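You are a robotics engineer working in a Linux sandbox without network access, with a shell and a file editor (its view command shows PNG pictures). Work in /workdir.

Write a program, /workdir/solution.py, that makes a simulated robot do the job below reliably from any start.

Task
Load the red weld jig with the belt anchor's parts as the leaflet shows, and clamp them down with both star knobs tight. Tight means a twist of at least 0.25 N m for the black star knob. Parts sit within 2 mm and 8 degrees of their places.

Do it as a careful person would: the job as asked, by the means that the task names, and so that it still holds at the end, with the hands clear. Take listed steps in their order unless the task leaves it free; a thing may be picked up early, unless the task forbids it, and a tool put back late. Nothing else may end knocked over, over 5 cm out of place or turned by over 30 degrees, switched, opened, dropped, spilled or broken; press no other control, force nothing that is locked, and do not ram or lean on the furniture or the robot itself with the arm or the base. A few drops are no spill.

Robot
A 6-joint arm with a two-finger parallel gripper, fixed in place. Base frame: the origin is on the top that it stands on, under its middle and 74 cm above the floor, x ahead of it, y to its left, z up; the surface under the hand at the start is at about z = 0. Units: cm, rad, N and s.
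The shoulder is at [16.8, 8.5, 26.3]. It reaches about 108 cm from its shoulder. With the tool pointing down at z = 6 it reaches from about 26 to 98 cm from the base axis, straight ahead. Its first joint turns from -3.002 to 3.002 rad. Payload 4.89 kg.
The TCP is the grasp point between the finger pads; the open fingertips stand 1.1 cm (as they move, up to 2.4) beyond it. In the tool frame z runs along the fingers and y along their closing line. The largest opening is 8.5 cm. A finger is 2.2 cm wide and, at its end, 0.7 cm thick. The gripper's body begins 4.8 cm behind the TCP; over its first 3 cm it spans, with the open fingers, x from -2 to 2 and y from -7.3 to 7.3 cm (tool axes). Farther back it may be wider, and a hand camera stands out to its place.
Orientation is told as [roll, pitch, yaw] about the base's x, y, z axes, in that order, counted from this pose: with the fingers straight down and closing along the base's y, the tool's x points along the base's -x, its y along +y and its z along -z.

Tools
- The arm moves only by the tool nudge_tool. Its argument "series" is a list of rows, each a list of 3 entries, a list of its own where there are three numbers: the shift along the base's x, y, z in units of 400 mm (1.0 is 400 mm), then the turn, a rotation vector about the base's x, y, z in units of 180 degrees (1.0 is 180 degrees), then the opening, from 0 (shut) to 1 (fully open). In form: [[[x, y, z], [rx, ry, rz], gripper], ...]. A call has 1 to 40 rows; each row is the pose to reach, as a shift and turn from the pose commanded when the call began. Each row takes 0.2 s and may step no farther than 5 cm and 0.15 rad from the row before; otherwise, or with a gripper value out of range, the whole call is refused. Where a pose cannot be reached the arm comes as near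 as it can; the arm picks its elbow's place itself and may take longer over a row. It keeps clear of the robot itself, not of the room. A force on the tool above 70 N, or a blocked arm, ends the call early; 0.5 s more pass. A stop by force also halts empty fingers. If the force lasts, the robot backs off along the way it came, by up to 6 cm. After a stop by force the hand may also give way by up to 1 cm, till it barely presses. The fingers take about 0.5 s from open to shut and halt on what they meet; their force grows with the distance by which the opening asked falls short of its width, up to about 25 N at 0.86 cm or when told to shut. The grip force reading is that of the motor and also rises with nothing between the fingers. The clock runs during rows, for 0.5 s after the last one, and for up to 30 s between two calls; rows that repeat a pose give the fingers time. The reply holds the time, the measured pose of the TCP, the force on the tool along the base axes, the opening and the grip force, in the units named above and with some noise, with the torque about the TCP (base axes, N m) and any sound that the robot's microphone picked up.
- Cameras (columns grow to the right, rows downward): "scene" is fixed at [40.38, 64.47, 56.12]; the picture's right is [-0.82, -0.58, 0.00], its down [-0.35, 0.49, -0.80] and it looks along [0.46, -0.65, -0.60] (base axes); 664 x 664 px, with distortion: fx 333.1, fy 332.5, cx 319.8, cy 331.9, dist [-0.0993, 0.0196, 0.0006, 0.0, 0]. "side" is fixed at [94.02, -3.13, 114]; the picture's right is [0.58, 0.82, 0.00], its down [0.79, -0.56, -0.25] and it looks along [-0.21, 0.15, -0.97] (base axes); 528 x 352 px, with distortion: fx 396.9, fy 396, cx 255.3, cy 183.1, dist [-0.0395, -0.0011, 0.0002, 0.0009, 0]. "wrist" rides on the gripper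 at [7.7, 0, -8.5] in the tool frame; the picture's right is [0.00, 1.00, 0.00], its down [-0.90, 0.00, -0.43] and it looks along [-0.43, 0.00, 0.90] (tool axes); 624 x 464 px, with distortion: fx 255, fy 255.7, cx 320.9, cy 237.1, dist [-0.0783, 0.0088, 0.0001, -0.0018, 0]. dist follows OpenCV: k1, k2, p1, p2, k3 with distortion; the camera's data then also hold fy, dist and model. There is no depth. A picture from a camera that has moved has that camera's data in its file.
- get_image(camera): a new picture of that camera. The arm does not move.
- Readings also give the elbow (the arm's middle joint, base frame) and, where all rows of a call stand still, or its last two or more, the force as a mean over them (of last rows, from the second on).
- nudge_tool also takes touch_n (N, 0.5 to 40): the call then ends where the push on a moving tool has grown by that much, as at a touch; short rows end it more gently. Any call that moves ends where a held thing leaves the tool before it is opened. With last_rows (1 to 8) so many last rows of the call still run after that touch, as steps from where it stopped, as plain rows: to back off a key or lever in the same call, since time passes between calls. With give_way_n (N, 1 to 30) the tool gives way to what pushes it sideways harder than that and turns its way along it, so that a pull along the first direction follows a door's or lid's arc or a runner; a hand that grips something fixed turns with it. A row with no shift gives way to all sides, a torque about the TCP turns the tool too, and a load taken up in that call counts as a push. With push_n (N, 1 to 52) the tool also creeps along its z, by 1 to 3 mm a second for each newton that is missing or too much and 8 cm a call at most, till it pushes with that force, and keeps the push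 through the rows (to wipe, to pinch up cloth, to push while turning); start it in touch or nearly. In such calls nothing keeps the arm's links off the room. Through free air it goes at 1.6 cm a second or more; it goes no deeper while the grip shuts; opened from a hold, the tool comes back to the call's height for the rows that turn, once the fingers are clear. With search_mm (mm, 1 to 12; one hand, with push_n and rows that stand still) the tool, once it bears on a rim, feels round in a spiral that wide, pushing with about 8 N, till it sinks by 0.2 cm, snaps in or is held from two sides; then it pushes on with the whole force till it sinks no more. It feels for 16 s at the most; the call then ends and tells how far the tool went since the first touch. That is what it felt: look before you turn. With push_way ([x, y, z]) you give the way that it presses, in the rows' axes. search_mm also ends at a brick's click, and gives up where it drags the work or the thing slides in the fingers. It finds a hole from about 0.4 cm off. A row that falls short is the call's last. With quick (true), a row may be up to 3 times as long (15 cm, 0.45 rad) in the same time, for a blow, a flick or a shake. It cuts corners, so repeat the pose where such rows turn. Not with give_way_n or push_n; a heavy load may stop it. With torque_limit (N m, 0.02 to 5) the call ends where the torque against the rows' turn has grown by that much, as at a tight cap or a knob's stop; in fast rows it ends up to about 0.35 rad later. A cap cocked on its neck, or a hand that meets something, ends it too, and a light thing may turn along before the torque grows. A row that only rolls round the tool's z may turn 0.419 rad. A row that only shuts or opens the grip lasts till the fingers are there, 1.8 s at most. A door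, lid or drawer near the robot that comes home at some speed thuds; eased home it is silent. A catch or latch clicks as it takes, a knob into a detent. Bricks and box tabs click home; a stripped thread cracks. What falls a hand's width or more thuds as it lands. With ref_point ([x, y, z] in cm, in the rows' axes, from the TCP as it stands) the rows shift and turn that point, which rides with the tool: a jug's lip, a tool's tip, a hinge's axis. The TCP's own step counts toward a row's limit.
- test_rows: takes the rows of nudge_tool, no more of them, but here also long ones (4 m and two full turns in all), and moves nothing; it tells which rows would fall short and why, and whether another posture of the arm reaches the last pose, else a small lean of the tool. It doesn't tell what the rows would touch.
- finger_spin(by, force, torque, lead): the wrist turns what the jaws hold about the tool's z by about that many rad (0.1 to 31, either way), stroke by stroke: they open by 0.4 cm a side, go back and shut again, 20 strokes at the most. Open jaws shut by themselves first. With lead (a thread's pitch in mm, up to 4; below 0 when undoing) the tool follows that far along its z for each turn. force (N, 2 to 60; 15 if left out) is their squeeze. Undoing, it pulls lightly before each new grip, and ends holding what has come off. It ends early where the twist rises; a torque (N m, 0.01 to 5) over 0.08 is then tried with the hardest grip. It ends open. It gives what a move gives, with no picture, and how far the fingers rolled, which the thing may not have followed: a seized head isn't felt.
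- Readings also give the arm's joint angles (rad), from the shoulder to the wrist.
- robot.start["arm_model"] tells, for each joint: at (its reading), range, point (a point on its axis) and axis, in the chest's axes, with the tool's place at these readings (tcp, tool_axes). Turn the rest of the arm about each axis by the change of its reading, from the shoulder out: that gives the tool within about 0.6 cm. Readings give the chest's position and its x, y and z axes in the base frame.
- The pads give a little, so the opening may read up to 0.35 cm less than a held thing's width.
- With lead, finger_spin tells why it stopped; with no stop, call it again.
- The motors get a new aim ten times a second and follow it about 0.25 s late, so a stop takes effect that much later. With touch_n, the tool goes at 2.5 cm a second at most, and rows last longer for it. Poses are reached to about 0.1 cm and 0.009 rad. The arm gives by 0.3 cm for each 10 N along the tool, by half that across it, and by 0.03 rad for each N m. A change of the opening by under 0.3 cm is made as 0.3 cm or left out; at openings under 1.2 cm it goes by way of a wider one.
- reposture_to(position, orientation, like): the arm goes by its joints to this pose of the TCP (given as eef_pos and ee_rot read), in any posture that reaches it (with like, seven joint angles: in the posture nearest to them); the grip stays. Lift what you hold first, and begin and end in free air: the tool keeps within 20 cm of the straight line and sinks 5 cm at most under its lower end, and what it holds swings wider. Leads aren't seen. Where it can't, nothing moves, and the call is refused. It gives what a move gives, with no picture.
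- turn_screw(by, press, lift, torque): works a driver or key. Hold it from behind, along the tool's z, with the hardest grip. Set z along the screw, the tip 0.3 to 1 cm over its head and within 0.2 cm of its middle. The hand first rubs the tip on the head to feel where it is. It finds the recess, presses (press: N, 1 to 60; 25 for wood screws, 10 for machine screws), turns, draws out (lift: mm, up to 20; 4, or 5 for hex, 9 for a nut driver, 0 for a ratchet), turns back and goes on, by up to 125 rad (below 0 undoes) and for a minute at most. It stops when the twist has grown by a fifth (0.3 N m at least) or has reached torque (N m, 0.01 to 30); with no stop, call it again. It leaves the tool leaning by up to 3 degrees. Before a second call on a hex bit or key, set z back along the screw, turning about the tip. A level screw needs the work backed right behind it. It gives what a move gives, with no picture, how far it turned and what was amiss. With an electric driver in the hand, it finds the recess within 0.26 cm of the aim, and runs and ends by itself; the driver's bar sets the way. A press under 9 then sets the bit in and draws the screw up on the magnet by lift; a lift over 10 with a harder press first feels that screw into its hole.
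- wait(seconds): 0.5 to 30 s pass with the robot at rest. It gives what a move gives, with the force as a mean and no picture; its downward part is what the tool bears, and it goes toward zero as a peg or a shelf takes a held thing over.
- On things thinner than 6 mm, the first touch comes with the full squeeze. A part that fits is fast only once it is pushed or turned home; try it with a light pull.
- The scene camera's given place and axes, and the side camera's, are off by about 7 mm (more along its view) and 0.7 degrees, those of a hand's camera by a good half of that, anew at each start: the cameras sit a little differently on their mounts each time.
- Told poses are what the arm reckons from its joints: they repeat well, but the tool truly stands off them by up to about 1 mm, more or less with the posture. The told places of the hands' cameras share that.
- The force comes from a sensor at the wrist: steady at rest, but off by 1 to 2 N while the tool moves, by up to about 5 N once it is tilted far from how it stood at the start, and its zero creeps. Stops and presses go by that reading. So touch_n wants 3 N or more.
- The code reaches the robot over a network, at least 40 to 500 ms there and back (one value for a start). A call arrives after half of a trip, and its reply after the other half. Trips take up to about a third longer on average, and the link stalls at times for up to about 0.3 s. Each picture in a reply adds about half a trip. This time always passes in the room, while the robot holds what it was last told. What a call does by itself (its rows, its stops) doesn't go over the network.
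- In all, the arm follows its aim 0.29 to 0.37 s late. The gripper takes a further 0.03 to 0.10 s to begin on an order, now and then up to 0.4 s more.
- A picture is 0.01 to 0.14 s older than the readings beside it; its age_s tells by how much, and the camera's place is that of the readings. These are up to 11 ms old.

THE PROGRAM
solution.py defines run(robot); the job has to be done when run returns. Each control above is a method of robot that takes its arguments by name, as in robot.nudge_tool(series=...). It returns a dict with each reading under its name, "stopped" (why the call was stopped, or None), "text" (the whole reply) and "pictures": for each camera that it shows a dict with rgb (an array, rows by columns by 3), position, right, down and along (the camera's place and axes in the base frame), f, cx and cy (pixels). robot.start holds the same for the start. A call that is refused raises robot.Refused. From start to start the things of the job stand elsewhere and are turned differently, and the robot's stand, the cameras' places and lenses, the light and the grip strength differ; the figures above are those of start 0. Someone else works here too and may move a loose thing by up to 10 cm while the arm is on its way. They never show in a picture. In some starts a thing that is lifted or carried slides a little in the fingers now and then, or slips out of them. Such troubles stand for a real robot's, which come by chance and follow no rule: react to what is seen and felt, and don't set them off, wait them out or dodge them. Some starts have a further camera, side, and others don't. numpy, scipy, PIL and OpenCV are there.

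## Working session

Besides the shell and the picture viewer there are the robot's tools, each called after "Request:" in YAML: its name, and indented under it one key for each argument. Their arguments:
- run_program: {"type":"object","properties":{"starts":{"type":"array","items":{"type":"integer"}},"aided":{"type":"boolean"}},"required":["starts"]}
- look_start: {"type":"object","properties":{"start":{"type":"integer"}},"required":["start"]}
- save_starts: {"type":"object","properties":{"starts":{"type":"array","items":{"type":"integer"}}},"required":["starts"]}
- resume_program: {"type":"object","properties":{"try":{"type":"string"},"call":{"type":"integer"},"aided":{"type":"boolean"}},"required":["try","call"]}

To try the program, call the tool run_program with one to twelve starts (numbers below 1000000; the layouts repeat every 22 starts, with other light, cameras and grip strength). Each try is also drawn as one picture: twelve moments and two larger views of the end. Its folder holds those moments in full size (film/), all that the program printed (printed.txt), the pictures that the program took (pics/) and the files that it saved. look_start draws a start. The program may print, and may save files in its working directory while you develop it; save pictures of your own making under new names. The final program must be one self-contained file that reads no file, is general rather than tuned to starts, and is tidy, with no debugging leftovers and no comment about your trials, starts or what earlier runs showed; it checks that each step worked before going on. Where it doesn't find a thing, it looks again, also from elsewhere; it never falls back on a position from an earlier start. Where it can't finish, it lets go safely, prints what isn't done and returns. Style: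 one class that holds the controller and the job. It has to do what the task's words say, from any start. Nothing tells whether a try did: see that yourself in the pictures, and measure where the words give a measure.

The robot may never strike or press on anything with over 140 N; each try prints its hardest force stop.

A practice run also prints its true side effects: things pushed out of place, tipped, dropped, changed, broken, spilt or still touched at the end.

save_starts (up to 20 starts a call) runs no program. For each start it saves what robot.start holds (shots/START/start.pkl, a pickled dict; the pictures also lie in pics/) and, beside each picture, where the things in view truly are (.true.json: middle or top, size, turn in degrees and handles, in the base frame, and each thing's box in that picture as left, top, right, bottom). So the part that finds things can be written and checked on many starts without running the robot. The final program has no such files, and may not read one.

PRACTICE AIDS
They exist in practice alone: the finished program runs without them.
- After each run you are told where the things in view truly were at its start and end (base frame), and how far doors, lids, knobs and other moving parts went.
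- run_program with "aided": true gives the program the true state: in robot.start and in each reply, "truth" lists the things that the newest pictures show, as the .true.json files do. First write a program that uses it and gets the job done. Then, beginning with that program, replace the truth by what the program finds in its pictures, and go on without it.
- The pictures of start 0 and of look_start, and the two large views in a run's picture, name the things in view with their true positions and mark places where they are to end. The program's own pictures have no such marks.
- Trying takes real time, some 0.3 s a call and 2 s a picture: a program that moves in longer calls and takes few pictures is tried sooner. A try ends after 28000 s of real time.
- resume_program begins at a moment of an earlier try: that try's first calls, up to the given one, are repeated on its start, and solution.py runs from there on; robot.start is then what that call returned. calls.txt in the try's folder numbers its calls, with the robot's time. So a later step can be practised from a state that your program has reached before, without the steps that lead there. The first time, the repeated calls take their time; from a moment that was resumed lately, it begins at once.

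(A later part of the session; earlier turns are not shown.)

Request:
run_program:
  starts: [93,94,95,96,97,98,99,100,101,107,108,110]

```text
start 93: the program ran to its end; ended at 1192 s after 371 calls; force stops 0; side effects: none; picture: runs/042_start93/film.png
truly, at the start (base frame, cm): long channel middle [75.9, -15.8, 1.4], turned 132.0 degrees; deep doubler middle [73.4, -45.6, 2.1], turned -91.0 degrees; shallow closing plate middle [39.3, -15.6, 0.8], turned 29.0 degrees; copper backing block middle [90.9, -33.8, 0.7], turned 127.0 degrees; black bulkhead middle [69.5, -61.2, 2.0], turned -22.0 degrees; gold angle bracket middle [86.7, -40.4, 2.0], turned 112.0 degrees; crush tube middle [91.7, -50.5, 2.0], turned 33.0 degrees; square weld nut middle [80.6, -30.6, 0.5], turned 167.0 degrees; square weld nut middle [81.8, -35.2, 0.5], turned -35.0 degrees; yellow strap clamp middle [101.1, -44.2, 0.7], turned 113.0 degrees; copper backing block middle [31.5, -10.9, 0.7], turned 46.0 degrees; black bulkhead middle [38.5, 4.0, 2.0], turned 168.0 degrees; gold angle bracket middle [44.0, -27.1, 2.0], turned -106.0 degrees; crush tube middle [47.1, 2.1, 2.0], turned 160.0 degrees; square weld nut middle [41.6, 17.7, 0.5], turned -93.0 degrees; square weld nut middle [52.3, 12.2, 0.5], turned -27.0 degrees
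truly, at the end (base frame, cm): long channel middle [60.5, -24.3, 4.5], turned -45.0 degrees; deep doubler middle [60.5, -24.3, 5.5], turned 135.0 degrees; shallow closing plate middle [60.5, -24.4, 8.4], turned -45.0 degrees; copper backing block middle [67.1, -31.1, 2.3], turned -45.0 degrees; black bulkhead middle [55.2, -19.0, 5.3], turned -135.0 degrees; gold angle bracket middle [52.0, -23.0, 5.0], turned -45.0 degrees; crush tube middle [58.6, -22.6, 5.6], turned 113.0 degrees; square weld nut middle [61.5, -33.2, 3.7], turned -135.0 degrees; square weld nut middle [68.4, -32.3, 3.8], turned 45.0 degrees; yellow strap clamp middle [57.6, -13.9, 6.5], turned 135.0 degrees; copper backing block middle [53.8, -17.7, 2.3], turned 135.0 degrees; black bulkhead middle [65.9, -29.8, 5.3], turned 45.0 degrees; gold angle bracket middle [61.8, -32.9, 5.0], turned -45.0 degrees; crush tube middle [62.3, -26.2, 5.6], turned -69.0 degrees; square weld nut middle [51.7, -23.2, 3.7], turned 45.0 degrees; square weld nut middle [52.5, -16.5, 3.8], turned 45.0 degrees

start 94: the program ran to its end; ended at 1344 s after 445 calls; force stops 0; side effects: none; picture: runs/042_start94/film.png
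truly, at the start (base frame, cm): long channel middle [73.7, 8.1, 1.4], turned 43.0 degrees; deep doubler middle [40.5, 6.0, 2.1], turned 30.0 degrees; shallow closing plate middle [73.1, 52.6, 0.7], turned -139.0 degrees; copper backing block middle [59.5, -7.7, 0.7], turned -25.0 degrees; black bulkhead middle [46.3, -5.9, 2.0], turned 6.0 degrees; gold angle bracket middle [54.6, 2.6, 2.0], turned -30.0 degrees; crush tube middle [56.9, 32.5, 2.0], turned 80.0 degrees; square weld nut middle [32.9, -0.6, 0.4], turned -54.0 degrees; square weld nut middle [35.6, -6.0, 0.4], turned 77.0 degrees; yellow strap clamp middle [36.4, -15.7, 0.7], turned -3.0 degrees; copper backing block middle [68.0, 40.3, 0.7], turned 34.0 degrees; black bulkhead middle [86.1, 33.2, 2.0], turned 129.0 degrees; gold angle bracket middle [82.5, 50.9, 2.0], turned -32.0 degrees; crush tube middle [101.0, 38.3, 2.0], turned -34.0 degrees; square weld nut middle [84.4, 44.6, 0.4], turned 91.0 degrees; square weld nut middle [80.6, 61.4, 0.4], turned -58.0 degrees
truly, at the end (base frame, cm): long channel middle [64.1, 20.8, 4.4], turned 45.0 degrees; deep doubler middle [64.1, 20.8, 5.4], turned 45.0 degrees; shallow closing plate middle [64.0, 20.8, 8.3], turned -135.0 degrees; copper backing block middle [57.4, 14.2, 2.3], turned 45.0 degrees; black bulkhead middle [58.8, 15.5, 5.3], turned -45.0 degrees; gold angle bracket middle [55.6, 19.5, 5.0], turned -135.0 degrees; crush tube middle [62.2, 19.1, 5.6], turned 121.0 degrees; square weld nut middle [55.3, 19.7, 3.7], turned 45.0 degrees; square weld nut middle [56.1, 13.0, 3.8], turned 45.0 degrees; yellow strap clamp middle [61.2, 10.4, 6.5], turned 45.0 degrees; copper backing block middle [70.7, 27.5, 2.3], turned 45.0 degrees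; black bulkhead middle [69.5, 26.2, 5.3], turned 135.0 degrees; gold angle bracket middle [65.4, 29.3, 5.0], turned -135.0 degrees; crush tube middle [65.9, 22.7, 5.5], turned -82.0 degrees; square weld nut middle [71.9, 28.8, 3.8], turned 136.0 degrees; square weld nut middle [65.2, 29.7, 3.7], turned -45.0 degrees

start 95: the program ran to its end; ended at 1119 s after 361 calls; force stops 0; side effects: none; picture: runs/042_start95/film.png
truly, at the start (base frame, cm): long channel middle [67.6, 13.7, 1.4], turned 42.0 degrees; deep doubler middle [23.0, -0.9, 2.1], turned 148.0 degrees; shallow closing plate middle [60.5, 65.8, 0.8], turned 36.0 degrees; copper backing block middle [30.1, -10.4, 0.7], turned -139.0 degrees; black bulkhead middle [43.1, -12.6, 2.0], turned -40.0 degrees; gold angle bracket middle [34.5, -0.2, 2.0], turned -25.0 degrees; crush tube middle [51.9, 3.3, 2.0], turned -179.0 degrees; square weld nut middle [36.8, 18.4, 0.5], turned -69.0 degrees; square weld nut middle [47.2, -3.3, 0.5], turned -135.0 degrees; yellow strap clamp middle [45.4, 8.4, 0.7], turned 48.0 degrees; copper backing block middle [72.7, 43.3, 0.7], turned -2.0 degrees; black bulkhead middle [87.2, 31.4, 2.0], turned -47.0 degrees; gold angle bracket middle [82.6, 38.4, 2.0], turned 125.0 degrees; crush tube middle [62.5, 56.2, 2.0], turned 132.0 degrees; square weld nut middle [80.6, 26.5, 0.5], turned 104.0 degrees; square weld nut middle [70.5, 25.2, 0.5], turned -51.0 degrees
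truly, at the end (base frame, cm): long channel middle [57.0, 27.8, 4.5], turned 45.0 degrees; deep doubler middle [57.0, 27.8, 5.5], turned -135.0 degrees; shallow closing plate middle [56.9, 27.9, 8.4], turned 45.0 degrees; copper backing block middle [63.6, 34.5, 2.3], turned -135.0 degrees; black bulkhead middle [51.7, 22.5, 5.4], turned -45.0 degrees; gold angle bracket middle [58.4, 36.4, 5.0], turned -135.0 degrees; crush tube middle [55.1, 26.1, 5.6], turned -131.0 degrees; square weld nut middle [49.1, 20.0, 3.8], turned -45.0 degrees; square weld nut middle [48.2, 26.8, 3.7], turned -135.0 degrees; yellow strap clamp middle [54.2, 17.4, 6.5], turned 45.0 degrees; copper backing block middle [50.3, 21.2, 2.3], turned -135.0 degrees; black bulkhead middle [62.4, 33.2, 5.4], turned 135.0 degrees; gold angle bracket middle [48.4, 26.5, 5.0], turned -135.0 degrees; crush tube middle [58.8, 29.8, 5.6], turned 180.0 degrees; square weld nut middle [64.9, 35.9, 3.8], turned 135.0 degrees; square weld nut middle [58.1, 36.7, 3.7], turned -44.0 degrees

start 96: the program ran to its end; ended at 1331 s after 410 calls; force stops 0; side effects: none; picture: runs/042_start96/film.png
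truly, at the start (base frame, cm): long channel middle [47.7, -55.9, 1.4], turned 87.0 degrees; deep doubler middle [18.2, -77.0, 2.1], turned -146.0 degrees; shallow closing plate middle [24.8, -32.9, 0.8], turned 90.0 degrees; copper backing block middle [18.1, -97.1, 0.7], turned 152.0 degrees; black bulkhead middle [26.7, -94.8, 2.0], turned 69.0 degrees; gold angle bracket middle [37.1, -79.3, 2.0], turned 88.0 degrees; crush tube middle [38.8, -86.6, 2.0], turned 39.0 degrees; square weld nut middle [17.1, -63.8, 0.5], turned 32.0 degrees; square weld nut middle [41.7, -58.4, 0.5], turned 76.0 degrees; yellow strap clamp middle [35.1, -97.9, 0.7], turned 120.0 degrees; copper backing block middle [32.4, -31.8, 0.7], turned 58.0 degrees; black bulkhead middle [26.3, -20.7, 2.0], turned 49.0 degrees; gold angle bracket middle [39.7, -13.3, 2.0], turned -20.0 degrees; crush tube middle [15.1, -36.1, 2.0], turned -68.0 degrees; square weld nut middle [19.4, -41.6, 0.5], turned -22.0 degrees; square weld nut middle [32.2, -11.5, 0.5], turned 171.0 degrees
truly, at the end (base frame, cm): long channel middle [30.6, -55.0, 4.5], turned -90.0 degrees; deep doubler middle [30.6, -55.0, 5.5], turned 90.0 degrees; shallow closing plate middle [30.6, -55.0, 8.4], turned 90.0 degrees; copper backing block middle [30.6, -45.6, 2.3], turned 90.0 degrees; black bulkhead middle [30.6, -62.6, 5.3], turned 0.0 degrees; gold angle bracket middle [25.5, -62.0, 5.0], turned -90.0 degrees; crush tube middle [30.5, -52.4, 5.6], turned 127.0 degrees; square weld nut middle [30.5, -66.2, 3.8], turned 1.0 degrees; square weld nut middle [25.1, -62.0, 3.7], turned -180.0 degrees; yellow strap clamp middle [35.9, -45.6, 6.5], turned 90.0 degrees; copper backing block middle [30.6, -64.4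, 2.3], turned -90.0 degrees; black bulkhead middle [30.6, -47.4, 5.3], turned 180.0 degrees; gold angle bracket middle [25.5, -48.0, 5.0], turned -90.0 degrees; crush tube middle [30.5, -57.6, 5.6], turned 9.0 degrees; square weld nut middle [30.5, -43.7, 3.8], turned 0.0 degrees; square weld nut middle [25.1, -48.0, 3.7], turned 180.0 degrees

start 97: the program ran to its end; ended at 1175 s after 362 calls; force stops 0; side effects: none; picture: runs/042_start97/film.png
truly, at the start (base frame, cm): long channel middle [64.2, -42.2, 1.4], turned 7.0 degrees; deep doubler middle [37.9, -14.7, 2.1], turned -17.0 degrees; shallow closing plate middle [86.0, -19.2, 0.8], turned -106.0 degrees; copper backing block middle [20.9, -16.0, 0.7], turned -132.0 degrees; black bulkhead middle [40.8, -31.9, 2.0], turned -147.0 degrees; gold angle bracket middle [33.2, -26.7, 2.0], turned 42.0 degrees; crush tube middle [44.9, -44.8, 2.0], turned -168.0 degrees; square weld nut middle [47.6, -12.7, 0.5], turned -15.0 degrees; square weld nut middle [22.5, -23.7, 0.5], turned -112.0 degrees; yellow strap clamp middle [22.5, -37.2, 0.7], turned -172.0 degrees; copper backing block middle [61.1, -12.4, 0.7], turned -3.0 degrees; black bulkhead middle [93.4, -37.5, 2.0], turned -22.0 degrees; gold angle bracket middle [100.3, -21.6, 2.0], turned -53.0 degrees; crush tube middle [70.8, -11.6, 2.0], turned -20.0 degrees; square weld nut middle [90.1, -46.9, 0.5], turned 157.0 degrees; square weld nut middle [92.6, -22.3, 0.5], turned 61.0 degrees
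truly, at the end (base frame, cm): long channel middle [60.0, -25.6, 4.5], turned 0.0 degrees; deep doubler middle [60.0, -25.6, 5.5], turned 180.0 degrees; shallow closing plate middle [60.0, -25.6, 8.4], turned 180.0 degrees; copper backing block middle [69.4, -25.5, 2.3], turned 0.0 degrees; black bulkhead middle [52.4, -25.6, 5.3], turned -90.0 degrees; gold angle bracket middle [53.0, -20.5, 5.0], turned 180.0 degrees; crush tube middle [62.6, -25.5, 5.6], turned -155.0 degrees; square weld nut middle [48.8, -25.5, 3.8], turned 0.0 degrees; square weld nut middle [53.0, -20.1, 3.7], turned 0.0 degrees; yellow strap clamp middle [50.5, -30.9, 6.5], turned 0.0 degrees; copper backing block middle [50.6, -25.5, 2.3], turned 0.0 degrees; black bulkhead middle [67.6, -25.6, 5.3], turned 90.0 degrees; gold angle bracket middle [67.0, -20.5, 5.0], turned 180.0 degrees; crush tube middle [57.4, -25.5, 5.6], turned -21.0 degrees; square weld nut middle [67.0, -20.1, 3.7], turned 90.0 degrees; square weld nut middle [71.2, -25.5, 3.8], turned 0.0 degrees

start 98: the program ran to its end; ended at 1765 s after 558 calls; force stops 0; side effects: none; picture: runs/042_start98/film.png
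truly, at the start (base frame, cm): long channel middle [74.8, 8.2, 1.4], turned 41.0 degrees; deep doubler middle [42.6, 8.5, 2.1], turned -33.0 degrees; shallow closing plate middle [71.6, 42.0, 0.8], turned 26.0 degrees; copper backing block middle [51.0, -11.8, 0.7], turned 52.0 degrees; black bulkhead middle [59.8, -4.5, 2.0], turned 48.0 degrees; gold angle bracket middle [24.0, -9.0, 2.0], turned 176.0 degrees; crush tube middle [40.2, 2.4, 2.0], turned 132.0 degrees; square weld nut middle [53.6, -3.3, 0.5], turned -42.0 degrees; square weld nut middle [41.4, -1.8, 0.5], turned 23.0 degrees; yellow strap clamp middle [48.7, -20.0, 0.7], turned -132.0 degrees; copper backing block middle [78.0, 64.7, 0.7], turned 83.0 degrees; black bulkhead middle [85.4, 35.9, 2.0], turned -56.0 degrees; gold angle bracket middle [84.3, 47.1, 2.0], turned -111.0 degrees; crush tube middle [51.1, 27.9, 2.0], turned -74.0 degrees; square weld nut middle [76.3, 33.2, 0.5], turned -180.0 degrees; square weld nut middle [62.1, 56.0, 0.5], turned -27.0 degrees
truly, at the end (base frame, cm): long channel middle [60.4, 17.3, 4.5], turned 45.0 degrees; deep doubler middle [60.4, 17.2, 5.4], turned -135.0 degrees; shallow closing plate middle [60.5, 17.3, 8.3], turned 44.0 degrees; copper backing block middle [53.8, 10.7, 2.3], turned -135.0 degrees; black bulkhead middle [55.1, 11.9, 5.3], turned -45.0 degrees; gold angle bracket middle [51.9, 15.9, 5.0], turned -135.0 degrees; crush tube middle [62.3, 19.1, 5.6], turned 180.0 degrees; square weld nut middle [52.5, 9.3, 3.8], turned -45.0 degrees; square weld nut middle [51.7, 16.1, 3.7], turned 45.0 degrees; yellow strap clamp middle [57.6, 6.8, 6.5], turned 45.0 degrees; copper backing block middle [67.1, 23.9, 2.3], turned -135.0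 degrees; black bulkhead middle [65.8, 22.6, 5.3], turned 135.0 degrees; gold angle bracket middle [61.8, 25.8, 5.0], turned -134.0 degrees; crush tube middle [58.6, 15.4, 5.6], turned -23.0 degrees; square weld nut middle [68.3, 25.2, 3.8], turned 136.0 degrees; square weld nut middle [61.5, 26.1, 3.7], turned -44.0 degrees

start 99: the program ran to its end; ended at 1102 s after 348 calls; force stops 0; side effects: none; picture: runs/042_start99/film.png
truly, at the start (base frame, cm): long channel middle [74.3, 9.6, 1.4], turned 48.0 degrees; deep doubler middle [30.1, 9.7, 2.1], turned 4.0 degrees; shallow closing plate middle [77.0, 40.7, 0.7], turned -28.0 degrees; copper backing block middle [49.5, -15.7, 0.7], turned -13.0 degrees; black bulkhead middle [49.4, 2.5, 2.0], turned -116.0 degrees; gold angle bracket middle [29.7, -8.0, 2.0], turned 75.0 degrees; crush tube middle [57.3, 32.2, 2.0], turned 156.0 degrees; square weld nut middle [23.2, -2.8, 0.4], turned 50.0 degrees; square weld nut middle [41.1, 16.5, 0.4], turned 23.0 degrees; yellow strap clamp middle [52.2, -6.8, 0.7], turned -104.0 degrees; copper backing block middle [90.7, 38.9, 0.7], turned 106.0 degrees; black bulkhead middle [83.2, 53.6, 2.0], turned 53.0 degrees; gold angle bracket middle [99.3, 48.5, 2.0], turned 133.0 degrees; crush tube middle [62.8, 37.6, 2.0], turned -45.0 degrees; square weld nut middle [94.6, 26.7, 0.4], turned 49.0 degrees; square weld nut middle [76.2, 55.4, 0.4], turned -19.0 degrees
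truly, at the end (base frame, cm): long channel middle [64.1, 20.9, 4.4], turned 45.0 degrees; deep doubler middle [64.1, 20.8, 5.4], turned 45.0 degrees; shallow closing plate middle [64.1, 20.9, 8.3], turned -135.0 degrees; copper backing block middle [57.4, 14.2, 2.3], turned 45.0 degrees; black bulkhead middle [58.7, 15.4, 5.3], turned -45.0 degrees; gold angle bracket middle [55.5, 19.4, 5.0], turned -135.0 degrees; crush tube middle [62.2, 19.0, 5.5], turned -159.0 degrees; square weld nut middle [65.2, 29.6, 3.7], turned -135.0 degrees; square weld nut middle [56.1, 13.0, 3.8], turned 45.0 degrees; yellow strap clamp middle [61.2, 10.4, 6.5], turned 45.0 degrees; copper backing block middle [70.7, 27.6, 2.3], turned 45.0 degrees; black bulkhead middle [69.5, 26.2, 5.3], turned 135.0 degrees; gold angle bracket middle [65.4, 29.4, 5.0], turned -135.0 degrees; crush tube middle [65.9, 22.7, 5.5], turned 4.0 degrees; square weld nut middle [71.9, 28.8, 3.8], turned -135.0 degrees; square weld nut middle [55.3, 19.8, 3.7], turned 135.0 degrees

start 100: the program ran to its end; ended at 1320 s after 440 calls; force stops 0; side effects: none; picture: runs/042_start100/film.png
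truly, at the start (base frame, cm): long channel middle [72.0, 11.3, 1.4], turned 48.0 degrees; deep doubler middle [43.6, 24.4, 2.1], turned 49.0 degrees; shallow closing plate middle [76.4, 71.5, 0.7], turned -23.0 degrees; copper backing block middle [27.3, 18.1, 0.7], turned -108.0 degrees; black bulkhead middle [56.0, -1.5, 2.0], turned 43.0 degrees; gold angle bracket middle [36.3, 5.5, 2.0], turned 91.0 degrees; crush tube middle [31.7, -5.9, 2.0], turned -16.0 degrees; square weld nut middle [47.7, 1.9, 0.5], turned -144.0 degrees; square weld nut middle [60.7, -4.1, 0.5], turned -91.0 degrees; yellow strap clamp middle [40.1, -13.2, 0.7], turned 76.0 degrees; copper backing block middle [52.1, 33.1, 0.7], turned 33.0 degrees; black bulkhead middle [80.1, 44.6, 2.0], turned 31.0 degrees; gold angle bracket middle [73.0, 49.5, 2.0], turned -15.0 degrees; crush tube middle [59.5, 41.7, 2.0], turned -170.0 degrees; square weld nut middle [82.3, 54.8, 0.5], turned -139.0 degrees; square weld nut middle [88.8, 39.4, 0.5], turned -11.0 degrees
truly, at the end (base frame, cm): long channel middle [60.5, 24.3, 4.4], turned 45.0 degrees; deep doubler middle [60.6, 24.4, 5.4], turned -135.0 degrees; shallow closing plate middle [60.5, 24.3, 8.3], turned -135.0 degrees; copper backing block middle [67.2, 31.0, 2.3], turned -136.0 degrees; black bulkhead middle [55.2, 19.0, 5.3], turned -45.0 degrees; gold angle bracket middle [61.9, 32.8, 5.0], turned -135.0 degrees; crush tube middle [62.4, 26.2, 5.6], turned 177.0 degrees; square weld nut middle [52.6, 16.5, 3.8], turned 134.0 degrees; square weld nut middle [51.8, 23.3, 3.7], turned -45.0 degrees; yellow strap clamp middle [71.1, 27.2, 6.5], turned 45.0 degrees; copper backing block middle [53.8, 17.7, 2.3], turned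 -135.0 degrees; black bulkhead middle [65.9, 29.7, 5.3], turned 135.0 degrees; gold angle bracket middle [52.0, 23.0, 5.0], turned -135.0 degrees; crush tube middle [58.7, 22.6, 5.6], turned -94.0 degrees; square weld nut middle [61.7, 33.2, 3.7], turned -45.0 degrees; square weld nut middle [68.4, 32.3, 3.8], turned -46.0 degrees

start 101: the program ran to its end; ended at 1141 s after 361 calls; force stops 0; side effects: none; picture: runs/042_start101/film.png
truly, at the start (base frame, cm): long channel middle [61.9, 3.7, 1.4], turned -173.0 degrees; deep doubler middle [98.2, 0.3, 2.1], turned 161.0 degrees; shallow closing plate middle [28.9, -10.9, 0.8], turned -88.0 degrees; copper backing block middle [94.8, -16.6, 0.7], turned -93.0 degrees; black bulkhead middle [103.0, -18.8, 2.0], turned 134.0 degrees; gold angle bracket middle [93.0, -35.0, 2.0], turned 144.0 degrees; crush tube middle [89.6, -24.4, 2.0], turned 54.0 degrees; square weld nut middle [80.9, -17.4, 0.5], turned -141.0 degrees; square weld nut middle [87.6, -16.8, 0.5], turned -161.0 degrees; yellow strap clamp middle [84.7, -5.8, 0.7], turned 148.0 degrees; copper backing block middle [37.0, -7.9, 0.7], turned -29.0 degrees; black bulkhead middle [20.6, -7.7, 2.0], turned 34.0 degrees; gold angle bracket middle [16.9, -30.6, 2.0], turned -35.0 degrees; crush tube middle [37.8, -24.4, 2.0], turned -45.0 degrees; square weld nut middle [43.4, 2.3, 0.5], turned 121.0 degrees; square weld nut middle [26.7, -18.7, 0.5], turned 6.0 degrees
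truly, at the end (base frame, cm): long channel middle [60.0, -14.5, 4.5], turned -180.0 degrees; deep doubler middle [60.0, -14.5, 5.5], turned 0.0 degrees; shallow closing plate middle [60.0, -14.5, 8.4], turned 0.0 degrees; copper backing block middle [69.4, -14.5, 2.3], turned 180.0 degrees; black bulkhead middle [67.6, -14.4, 5.3], turned 90.0 degrees; gold angle bracket middle [53.0, -19.5, 5.0], turned 0.0 degrees; crush tube middle [57.4, -14.5, 5.6], turned 49.0 degrees; square weld nut middle [71.2, -14.5, 3.8], turned -180.0 degrees; square weld nut middle [67.0, -19.9, 3.7], turned 0.0 degrees; yellow strap clamp middle [69.4, -9.0, 6.5], turned -180.0 degrees; copper backing block middle [50.6, -14.5, 2.3], turned 180.0 degrees; black bulkhead middle [52.4, -14.4, 5.3], turned -90.0 degrees; gold angle bracket middle [67.0, -19.5, 5.0], turned 0.0 degrees; crush tube middle [62.6, -14.5, 5.6], turned -52.0 degrees; square weld nut middle [48.8, -14.5, 3.8], turned 90.0 degrees; square weld nut middle [53.0, -19.9, 3.7], turned 0.0 degrees

start 107: the program ran to its end; ended at 1104 s after 364 calls; force stops 0; side effects: none; picture: runs/042_start107/film.png
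truly, at the start (base frame, cm): long channel middle [73.4, 5.3, 1.4], turned 48.0 degrees; deep doubler middle [48.6, -14.4, 2.1], turned -111.0 degrees; shallow closing plate middle [76.3, 45.5, 0.8], turned 176.0 degrees; copper backing block middle [45.0, -1.5, 0.7], turned -38.0 degrees; black bulkhead middle [41.6, -23.0, 2.0], turned -15.0 degrees; gold angle bracket middle [31.3, -15.1, 2.0], turned -62.0 degrees; crush tube middle [59.5, -3.1, 2.0], turned 49.0 degrees; square weld nut middle [60.0, -10.9, 0.5], turned -151.0 degrees; square weld nut middle [41.3, -5.9, 0.5], turned 160.0 degrees; yellow strap clamp middle [55.8, -6.1, 0.7], turned -135.0 degrees; copper backing block middle [99.3, 31.9, 0.7], turned -159.0 degrees; black bulkhead middle [70.6, 59.9, 2.0], turned -29.0 degrees; gold angle bracket middle [85.9, 36.8, 2.0], turned -122.0 degrees; crush tube middle [69.6, 34.8, 2.0], turned 70.0 degrees; square weld nut middle [93.1, 38.2, 0.5], turned -18.0 degrees; square weld nut middle [98.0, 40.2, 0.5], turned -56.0 degrees
truly, at the end (base frame, cm): long channel middle [60.4, 17.2, 4.5], turned 45.0 degrees; deep doubler middle [60.5, 17.2, 5.5], turned 45.0 degrees; shallow closing plate middle [60.5, 17.2, 8.3], turned 45.0 degrees; copper backing block middle [53.7, 10.6, 2.3], turned -135.0 degrees; black bulkhead middle [55.2, 11.9, 5.3], turned -45.0 degrees; gold angle bracket middle [61.9, 25.8, 5.0], turned -135.0 degrees; crush tube middle [58.6, 15.4, 5.6], turned 91.0 degrees; square weld nut middle [51.6, 16.2, 3.7], turned -135.0 degrees; square weld nut middle [52.5, 9.4, 3.8], turned -135.0 degrees; yellow strap clamp middle [57.6, 6.8, 6.5], turned 45.0 degrees; copper backing block middle [67.1, 23.9, 2.3], turned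 45.0 degrees; black bulkhead middle [65.9, 22.6, 5.3], turned 135.0 degrees; gold angle bracket middle [51.9, 15.9, 5.0], turned -135.0 degrees; crush tube middle [62.3, 19.1, 5.6], turned 113.0 degrees; square weld nut middle [68.4, 25.3, 3.8], turned 135.0 degrees; square weld nut middle [61.6, 26.0, 3.7], turned -135.0 degrees

start 108: the program ran to its end; ended at 1289 s after 435 calls; force stops 0; side effects: none; picture: runs/042_start108/film.png
truly, at the start (base frame, cm): long channel middle [75.1, 9.6, 1.4], turned 50.0 degrees; deep doubler middle [38.8, 5.1, 2.1], turned 60.0 degrees; shallow closing plate middle [68.5, 49.6, 0.8], turned 111.0 degrees; copper backing block middle [44.1, -19.8, 0.7], turned -74.0 degrees; black bulkhead middle [46.3, -9.6, 2.0], turned -18.0 degrees; gold angle bracket middle [31.5, -18.2, 2.0], turned -51.0 degrees; crush tube middle [25.0, -3.2, 2.0], turned -116.0 degrees; square weld nut middle [53.0, -3.0, 0.5], turned 122.0 degrees; square weld nut middle [33.8, -6.1, 0.5], turned 94.0 degrees; yellow strap clamp middle [45.9, 20.1, 0.7], turned 142.0 degrees; copper backing block middle [65.3, 37.8, 0.7], turned -116.0 degrees; black bulkhead middle [94.2, 38.8, 2.0], turned 74.0 degrees; gold angle bracket middle [76.4, 56.1, 2.0], turned -162.0 degrees; crush tube middle [77.8, 33.9, 2.0], turned 100.0 degrees; square weld nut middle [96.5, 49.4, 0.5], turned -164.0 degrees; square weld nut middle [103.6, 33.3, 0.5], turned -12.0 degrees
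truly, at the end (base frame, cm): long channel middle [60.4, 17.4, 4.5], turned 45.0 degrees; deep doubler middle [60.5, 17.3, 5.5], turned 45.0 degrees; shallow closing plate middle [60.5, 17.3, 8.3], turned -135.0 degrees; copper backing block middle [53.8, 10.7, 2.3], turned -135.0 degrees; black bulkhead middle [55.1, 12.0, 5.3], turned -45.0 degrees; gold angle bracket middle [51.8, 15.9, 5.0], turned -135.0 degrees; square weld nut middle [52.4, 9.4, 3.8], turned 135.0 degrees; square weld nut middle [51.6, 16.2, 3.7], turned 45.0 degrees; yellow strap clamp middle [57.6, 6.8, 6.5], turned 45.0 degrees; copper backing block middle [67.0, 24.0, 2.3], turned 45.0 degrees; black bulkhead middle [65.8, 22.7, 5.3], turned 135.0 degrees; gold angle bracket middle [61.8, 25.9, 5.0], turned -135.0 degrees; crush tube middle [58.6, 15.5, 5.6], turned 159.0 degrees; square weld nut middle [68.3, 25.3, 3.8], turned -45.0 degrees; square weld nut middle [61.5, 26.1, 3.7], turned -46.0 degrees; yellow strap clamp middle [70.8, 20.1, 6.5], turned 45.0 degrees

start 110: the program ran to its end; ended at 951 s after 379 calls; force stops 0; side effects: none; picture: runs/042_start110/film.png
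truly, at the start (base frame, cm): long channel middle [76.2, 7.4, 1.4], turned 43.0 degrees; deep doubler middle [40.2, 10.6, 2.1], turned 37.0 degrees; shallow closing plate middle [75.5, 55.5, 0.7], turned 85.0 degrees; copper backing block middle [48.4, 8.0, 0.7], turned 38.0 degrees; black bulkhead middle [47.6, -18.4, 2.0], turned -25.0 degrees; gold angle bracket middle [52.1, 0.5, 2.0], turned -57.0 degrees; crush tube middle [37.5, -7.1, 2.0], turned 176.0 degrees; square weld nut middle [25.3, 11.3, 0.4], turned -98.0 degrees; square weld nut middle [50.7, 22.1, 0.4], turned 168.0 degrees; yellow strap clamp middle [56.0, -9.4, 0.7], turned -40.0 degrees; copper backing block middle [80.6, 30.2, 0.7], turned -59.0 degrees; black bulkhead middle [94.0, 31.1, 2.0], turned -18.0 degrees; gold angle bracket middle [87.9, 58.1, 2.0], turned -150.0 degrees; crush tube middle [85.3, 23.1, 2.0], turned 111.0 degrees; square weld nut middle [88.2, 19.5, 0.4], turned 166.0 degrees; square weld nut middle [91.5, 25.4, 0.4], turned 71.0 degrees
truly, at the end (base frame, cm): long channel middle [64.0, 20.8, 4.4], turned 45.0 degrees; deep doubler middle [45.7, 5.2, 5.0], turned 38.0 degrees; shallow closing plate middle [75.5, 55.5, 0.7], turned 85.0 degrees; copper backing block middle [57.4, 14.1, 2.3], turned -135.0 degrees; black bulkhead middle [47.6, -18.4, 2.0], turned -25.0 degrees; gold angle bracket middle [55.5, 19.4, 5.0], turned -135.0 degrees; crush tube middle [37.5, -7.1, 2.0], turned 176.0 degrees; square weld nut middle [25.3, 11.3, 0.4], turned -98.0 degrees; square weld nut middle [50.7, 22.1, 0.4], turned 168.0 degrees; yellow strap clamp middle [56.0, -9.4, 0.7], turned -40.0 degrees; copper backing block middle [70.7, 27.4, 2.3], turned 45.0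 degrees; black bulkhead middle [94.0, 31.1, 2.0], turned -18.0 degrees; gold angle bracket middle [65.4, 29.3, 5.0], turned -135.0 degrees; crush tube middle [85.3, 23.1, 2.0], turned 111.0 degrees; square weld nut middle [88.2, 19.5, 0.4], turned 166.0 degrees; square weld nut middle [91.5, 25.4, 0.4], turned 71.0 degrees
Stopped, as no doubler is in sight. Not loaded: doubler, bulkhead, bulkhead, tube, tube, nut, nut, nut, nut, plate, strap, strap, knob, knob
```

```bash
cd /workdir/dev; python3 sm.py '042_*' | grep -v "lower True calls [2-4] \|spin \| park$\|seat knob" | cut -c1-200 | head -150
```

```text
== 042_start100 [440 t1320 r1516] END
  23  | find 19 -> 19 min 0.52
  39 0 block | find ['block'] -> [('block', [44.9, 8.8], 0.86)]
  118 5 doubler | SETBACK Setback('the fingers did not close on the doubler')
  122 5 doubler | find ['doubler'] -> [('doubler', [48.4, 30.3], 0.44)]
  175 8 tube | SLIP tube in jig [11.48 12.95 11.39]
  177 8 tube | SETBACK Setback('the tube slipped from the fingers')
  185 8 tube | find ['tube'] -> [('tube', [59.5, 41.6], 0.72)]
  285 14 plate | find ['plate'] -> [('plate', [72.9, 51.6], 0.61)]
  306 15 strap | SLIP strap in jig [-40.65 -12.62 11.68]
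  308 15 strap | SETBACK Setback('the strap slipped from the fingers')
  316 15 strap | find ['strap'] -> [('strap', [36.0, -19.6], 0.78, 'DOWN', [1.0, -0.0, -0.0])]
  323 15 strap | SLIP strap in jig [22.76 -5.69 9.45]
  325 15 strap | SETBACK Setback('the strap slipped from the fingers')
  333 15 strap | find ['strap'] -> [('strap', [81.1, 36.5], 0.87)]
  364 16 strap | find ['strap'] -> [('strap', [43.5, 4.6], 0.88)]
  416 18 knob | find ['knob'] -> [('knob', [66.3, 49.7], 0.73)]
  min {'seen': 0.52, 'hold': 0.58, 'seat': 0.73}
== 042_start101 [361 t1140 r1260] END
  23  | find 19 -> 19 min 0.59
  89 4 bracket | SLIP bracket in jig [-29.29 13.88 23.38]
  91 4 bracket | SETBACK Setback('the bracket slipped from the fingers')
  100 4 bracket | find ['bracket'] -> [('bracket', [90.9, -32.1], 0.57, 'DOWN', [1.0, -0.0, -0.0])]
  116 4 bracket | find ['bracket'] -> [('bracket', [26.3, -26.4], 0.72, 'DOWN', [1.0, -0.0, -0.0])]
  132 4 bracket | find ['bracket'] -> [('bracket', [25.4, -28.4], 0.68)]
  min {'seen': 0.58, 'hold': 0.59, 'seat': 0.68}
== 042_start107 [364 t1104 r1183] END
  23  | find 19 -> 19 min 0.46
  48 1 block | SETBACK Setback('the leaflet stood in the way')
  50 1 block | seen block ('0.39', ([-0.07, 0.05]), (-0.3))
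  92 4 bracket | SETBACK Setback('things round the bracket have moved')
  291 17 knob | find ['knob'] -> [('knob', [46.2, -2.6], 0.73)]
  329 18 knob | find ['knob'] -> [('knob', [68.8, 42.8], 0.72)]
  min {'seen': 0.39, 'hold': 0.59, 'seat': 0.69}
== 042_start108 [435 t1288 r1456] END
  23  | find 19 -> 19 min 0.47
  32 0 block | SETBACK Setback('the fingers did not close on the block')
  36 0 block | find ['block', 'tube', 'plate'] -> [('block', [74.5, 36.9], 0.83), ('plate', [68.4, 49.6], 0.58), ('tube', [77.7, 33.9], 0.55)]
  52 1 block | seen block ('0.43', ([-0.03, 0.02]), (0.4))
  136 6 bulkhead | find ['bulkhead'] -> [('bulkhead', [37.6, -16.5], 0.61)]
  163 7 bulkhead | SETBACK Setback('the leaflet stood in the way')
  200 9 tube | hold tube sup 0.85 d [-0.44 0.03 -0.52] [ 0. -8. 0.] gap 1.96
  223 9 tube | lower False calls 20 left 5.55 aside [0.18 0.21]
  226 9 tube | hold tube sup 0.93 d [-0.13 0.01 -0.26] [ 0. -6.6 0. ] gap 1.84
  250 9 tube | lower False calls 23 left 3.72 aside [0.16 0.45]
  260 9 tube | find ['tube'] -> [('tube', [73.4, 37.9], 0.72)]
  318 13 nut | SETBACK Setback('things round the nut have moved')
  min {'seen': 0.43, 'hold': 0.63, 'seat': 0.67}
== 042_start110 [379 t951 r1167] END
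  23  | find 19 -> 19 min 0.49
  54 1 block | find ['block'] -> [('block', [84.0, 31.9], 0.78)]
  62 1 block | SLIP block in jig [11.38 -0.03 13.42]
  64 1 block | SETBACK Setback('the block slipped from the fingers')
  89 1 block | find ['block'] -> [('block', [37.4, -17.2], 0.78)]
  126 3 bracket | hold bracket sup 0.74 d [-0.3 -0.02 0.42] [-0. -1.2 0.3] gap 0.23
  144 4 bracket | SETBACK Setback('the leaflet stood in the way')
  153 4 bracket | hold bracket sup 0.83 d [ 0.05 -0.02 0.45] [0. 0.2 0.1] gap 0.23
  167 5 doubler | SLIP doubler in jig [-24.13 9.64 13.93]
  169 5 doubler | SETBACK Setback('the doubler slipped from the fingers')
  177 5 doubler | find ['doubler'] -> [('doubler', [42.2, 9.0], 0.49, 'DOWN', [-0.0, 1.0, -0.0])]
  193 5 doubler | find ['doubler'] -> []
  201 5 doubler | find ['doubler'] -> []
  205 5 doubler | find ['doubler'] -> []
  210 5 doubler | find ['doubler'] -> []
  214 5 doubler | find ['doubler'] -> []
  222 5 doubler | find ['doubler'] -> []
  226 5 doubler | find ['doubler'] -> []
  230 5 doubler | find ['doubler'] -> []
  234 5 doubler | find ['doubler'] -> []
  238 5 doubler | find ['doubler'] -> []
  246 5 doubler | find ['doubler'] -> []
  250 5 doubler | find ['doubler'] -> []
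  254 5 doubler | find ['doubler'] -> []
  258 5 doubler | find ['doubler'] -> []
  262 5 doubler | find ['doubler'] -> []
  266 5 doubler | find ['doubler'] -> []
  270 5 doubler | find ['doubler'] -> []
  274 5 doubler | find ['doubler'] -> []
  278 5 doubler | find ['doubler'] -> []
  282 5 doubler | find ['doubler'] -> []
  290 5 doubler | find ['doubler'] -> []
  294 5 doubler | find ['doubler'] -> []
  302 5 doubler | find ['doubler'] -> []
  310 5 doubler | find ['doubler'] -> []
  314 5 doubler | find ['doubler'] -> []
  318 5 doubler | find ['doubler'] -> []
  322 5 doubler | find ['doubler'] -> []
  326 5 doubler | find ['doubler'] -> []
  330 5 doubler | find ['doubler'] -> []
  334 5 doubler | find ['doubler'] -> []
  338 5 doubler | find ['doubler'] -> []
  342 5 doubler | find ['doubler'] -> []
  346 5 doubler | find ['doubler'] -> []
  350 5 doubler | find ['doubler'] -> []
  354 5 doubler | find ['doubler'] -> []
  358 5 doubler | find ['doubler'] -> []
  362 5 doubler | find ['doubler'] -> []
  366 5 doubler | find ['doubler'] -> []
  366 5 doubler | TROUBLE Trouble('no doubler is in sight')
  min {'seen': 0.6, 'hold': 0.66, 'seat': 0.79}
== 042_start93 [371 t1192 r1315] END
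  23  | find 19 -> 19 min 0.55
  46 1 block | SETBACK Setback('the fingers did not close on the block')
  50 1 block | find ['block', 'plate', 'strap'] -> [('block', [33.0, -2.8], 0.92), ('strap', [43.2, -4.6], 0.91), ('plate', [39.3, -15.7], 0.59)]
  153 7 bulkhead | find ['bulkhead'] -> [('bulkhead', [70.2, -48.4], 0.57)]
  295 16 strap | find ['strap'] -> [('strap', [73.2, -48.6], 0.89)]
  347 18 knob | find ['knob'] -> [('knob', [70.4, -48.4], 0.71)]
  min {'seen': 0.58, 'hold': 0.62, 'seat': 0.75}
== 042_start94 [445 t1344 r1461] END
  23  | find 19 -> 19 min 0.58
  95 4 bracket | find ['bracket'] -> [('bracket', [75.4, 40.4], 0.76)]
  141 6 bulkhead | lower True calls 7 left 0.03 aside [-0.11 0.06]
  246 13 nut | find ['nut'] -> [('nut', [75.4, 40.7], 0.79)]
  318 17 knob | find ['knob'] -> [('knob', [45.7, 5.3], 0.75)]
  357 18 knob | SLIP knob in jig [24.15 13.31 7.44]
  359 18 knob | SETBACK Setback('the knob slipped from the fingers')
  367 18 knob | find ['knob'] -> [('knob', [64.5, 49.3], 0.5, 'DOWN', [-0.0, 1.0, -0.0])]
  378 18 knob | SETBACK Setback('the leaflet stood in the way')
  394 18 knob | find ['knob'] -> [('knob', [39.7, 9.4], 0.64, 'DOWN', [-0.0, 1.0, -0.0])]
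  410 18 knob | find ['knob'] -> [('knob', [40.2, 11.0], 0.77)]
  min {'seen': 0.66, 'hold': 0.62, 'seat': 0.71}
== 042_start95 [361 t1118 r1274] END
  23  | find 19 -> 19 min 0.55
  173 10 nut | SLIP nut in jig [-21.04 7.53 9.95]
  175 10 nut | SETBACK Setback('the nut slipped from the fingers')
  183 10 nut | find ['nut'] -> [('nut', [37.7, 18.2], 0.71)]
  248 14 plate | hold plate sup 0.72 d [-0.17 -0.03 0.92] [ 0.1 1.6 -0.5] gap 0.24
  299 17 knob | find ['knob'] -> [('knob', [45.6, 5.2], 0.76)]
  337 18 knob | find ['knob'] -> [('knob', [62.6, 53.2], 0.75)]
  min {'seen': 0.59, 'hold': 0.61, 'seat': 0.69}
== 042_start96 [410 t1331 r1434] END
  23  | find 19 -> 19 min 0.48
  53 1 block | find ['block'] -> [('block', [36.4, -25.1], 0.82)]
  141 7 bulkhead | SETBACK Setback('things round the bulkhead have moved')
  157 7 bulkhead | find ['bulkhead'] -> [('bulkhead', [38.6, -23.0], 0.62)]
  244 12 nut | find ['nut'] -> [('nut', [34.5, -31.2], 0.69)]
  354 17 knob | lower True calls 7 left 0.75 aside [0.06 0.04]
  400 18 knob | lower True calls 7 left 0.76 aside [0.07 0.01]
  min {'seen': 0.64, 'hold': 0.58, 'seat': 0.68}
== 042_start97 [362 t1174 r1232] END
  23  | find 19 -> 19 min 0.40
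  32 0 block | hold block sup 0.72 d [-0.06 0.08 0.27] [ 0. -3.8 0.2] gap 6.2
  55 0 block | lower False calls 20 left 2.66 aside [0.13 0.07]
  86 2 channel | SETBACK Setback('the fingers did not close on the channel')
  90 2 channel | find ['channel'] -> [('channel', [69.8, -42.7], 0.38)]
  134 4 bracket | find ['bracket'] -> [('bracket', [31.6, -25.3], 0.61)]
  206 9 tube | seen tube ('0.44', ([ 0.05, -0.01]), (0.3))
  min {'seen': 0.44, 'hold': 0.52, 'seat': 0.64}
== 042_start98 [558 t1765 r1948] END
  23  | find 19 -> 19 min 0.40
```

```bash
cd /workdir/runs/042_start110; grep -n "" log.txt | sed -n '/LOAD 5/,$p' | cut -c1-260 | head -90
```

```text
96:[160 t380 r488] LOAD 5 doubler
97:[160 t380 r488]  pick doubler [40.14 10.49] lean 0 w 5.0 skew 0.0 gap 6.8 cost 0.4 lee 10.2 direct
98:[162 t384 r492]   seen doubler ('0.67', array([0.11, 0.03]), np.float64(0.3))
99:[164 t386 r495]   guarded end F [0.2, 1.0, 0.3] gap 6.83
100:[167 t392 r501]   ! nudge_tool eef_pos: [40.2, 10.5, 13.93] ft_force: [-0.2, 0.5, 0.0] ft_torque: [-0.08, -0.04, 0.0] finger_gap: 0.0 finger_force: 22.4 stopped in row 9: the held thing left the tool
101:[167 t394 r501]  SLIP doubler in jig [-24.13   9.64  13.93]
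102:[167 t394 r501]   let go at [-24.12   9.63   9.02] [-0.2 -0.1 -8.3] F [-0.2, 0.5, 0.0] gap 0.0
103:[169 t397 r504]  SETBACK Setback('the doubler slipped from the fingers')
104:[177 t413 r540]   fallen doubler views 4 merit 0.61 mid [-24.09   5.11   2.61] down [ 0. -1. -0.] perched False truth []
105:[177 t413 r544]   find ['doubler'] -> [('doubler', [42.2, 9.0], 0.49, 'DOWN', [-0.0, 1.0, -0.0])]
106:[177 t413 r552]  pick doubler [42.18  9.02] lean 45 w 4.2 skew 0.0 gap 6.0 cost 10.0 lee 8.6 park
107:[179 t437 r569]   seen doubler ('0.60', array([0.04, 0.02]), np.float64(-0.2))
108:[181 t439 r573]   guarded end F [0.1, 0.4, 1.6] gap 6.04
109:[184 t448 r579]  picked gap 4.25 F [-0.1, -0.6, -1.5]
110:[184 t448 r579]  park
111:[187 t458 r601]   guarded end F [1.3, -0.7, 0.4] gap 4.25
112:[187 t462 r601]   let go at [-26.1    2.24   5.08] [ 5.5 90.3 -5. ] F [1.3, -0.7, 0.4] gap 7.0
113:[189 t465 r605]  SETBACK Setback('the doubler does not go in')
114:[193 t471 r614]   find ['doubler'] -> []
115:[201 t486 r645]   fallen doubler views 4 merit 0.25 mid [-23.91   1.89   5.15] down [ 1.   -0.02 -0.01] perched False truth []
116:[201 t486 r645]   find ['doubler'] -> []
117:[205 t503 r661]   find ['doubler'] -> []
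118:[210 t516 r672]   find ['doubler'] -> []
119:[214 t522 r680]   find ['doubler'] -> []
120:[222 t538 r710]   fallen doubler views 4 merit 0.51 mid [-23.99   1.97   5.08] down [-1. -0.  0.] perched False truth []
121:[222 t538 r711]   find ['doubler'] -> []
122:[226 t558 r725]   find ['doubler'] -> []
123:[230 t567 r734]   find ['doubler'] -> []
124:[234 t579 r743]   find ['doubler'] -> []
125:[238 t586 r751]   find ['doubler'] -> []
126:[246 t601 r778]   fallen doubler views 4 merit 0.18 mid [-6.62 -0.43  7.22] down [ 0.81 -0.59 -0.  ] perched True truth []
127:[246 t601 r778]   find ['doubler'] -> []
128:[250 t623 r794]   find ['doubler'] -> []
129:[254 t631 r803]   find ['doubler'] -> []
130:[258 t638 r814]   find ['doubler'] -> []
131:[262 t644 r821]   find ['doubler'] -> []
132:[266 t651 r829]   find ['doubler'] -> []
133:[270 t661 r841]   find ['doubler'] -> []
134:[274 t671 r850]   find ['doubler'] -> []
135:[278 t682 r860]   find ['doubler'] -> []
136:[282 t689 r869]   find ['doubler'] -> []
137:[290 t707 r901]   fallen doubler views 4 merit 0.00 mid [-4.11 -7.53 -2.17] down [ 0.77  0.63 -0.11] perched True truth []
138:[290 t707 r902]   find ['doubler'] -> []
139:[294 t725 r915]   find ['doubler'] -> []
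140:[302 t745 r946]   fallen doubler views 4 merit 0.50 mid [-23.98   1.97   5.09] down [1. 0. 0.] perched False truth []
141:[302 t745 r947]   find ['doubler'] -> []
142:[310 t776 r985]   fallen doubler views 4 merit 0.01 mid [ 0.58 -6.02  0.88] down [ 0.68 -0.12  0.72] perched True truth []
143:[310 t776 r986]   find ['doubler'] -> []
144:[314 t792 r999]   find ['doubler'] -> []
145:[318 t798 r1007]   find ['doubler'] -> []
146:[322 t806 r1016]   find ['doubler'] -> []
147:[326 t814 r1026]   find ['doubler'] -> []
148:[330 t821 r1035]   find ['doubler'] -> []
149:[334 t829 r1045]   find ['doubler'] -> []
150:[338 t839 r1056]   find ['doubler'] -> []
151:[342 t848 r1065]   find ['doubler'] -> []
152:[346 t860 r1079]   find ['doubler'] -> []
153:[350 t873 r1091]   find ['doubler'] -> []
154:[354 t883 r1102]   find ['doubler'] -> []
155:[358 t896 r1113]   find ['doubler'] -> []
156:[362 t909 r1125]   find ['doubler'] -> []
157:[366 t920 r1136]   find ['doubler'] -> []
158:[366 t920 r1136]  TROUBLE Trouble('no doubler is in sight')
159:[368 t924 r1141]   leaflet in jig [-2.   21.86  0.  ] [  0.    0.  -11.4] vs expected [-0.18 -0.04  0.  ] [ 0.   0.  -0.1]
160:[370 t930 r1148]   guarded end F [-0.4, -0.7, 2.0] gap 8.5
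161:[373 t936 r1157]   guarded end F [-0.5, -0.1, 0.4] gap 0.31
162:[377 t948 r1163]   leaflet in jig [-5.35 15.98  0.  ] [0.  0.  0.5] vs expected [0.39 0.05 0.  ] [0.  0.  0.3]
163:[379 t951 r1167] END
```

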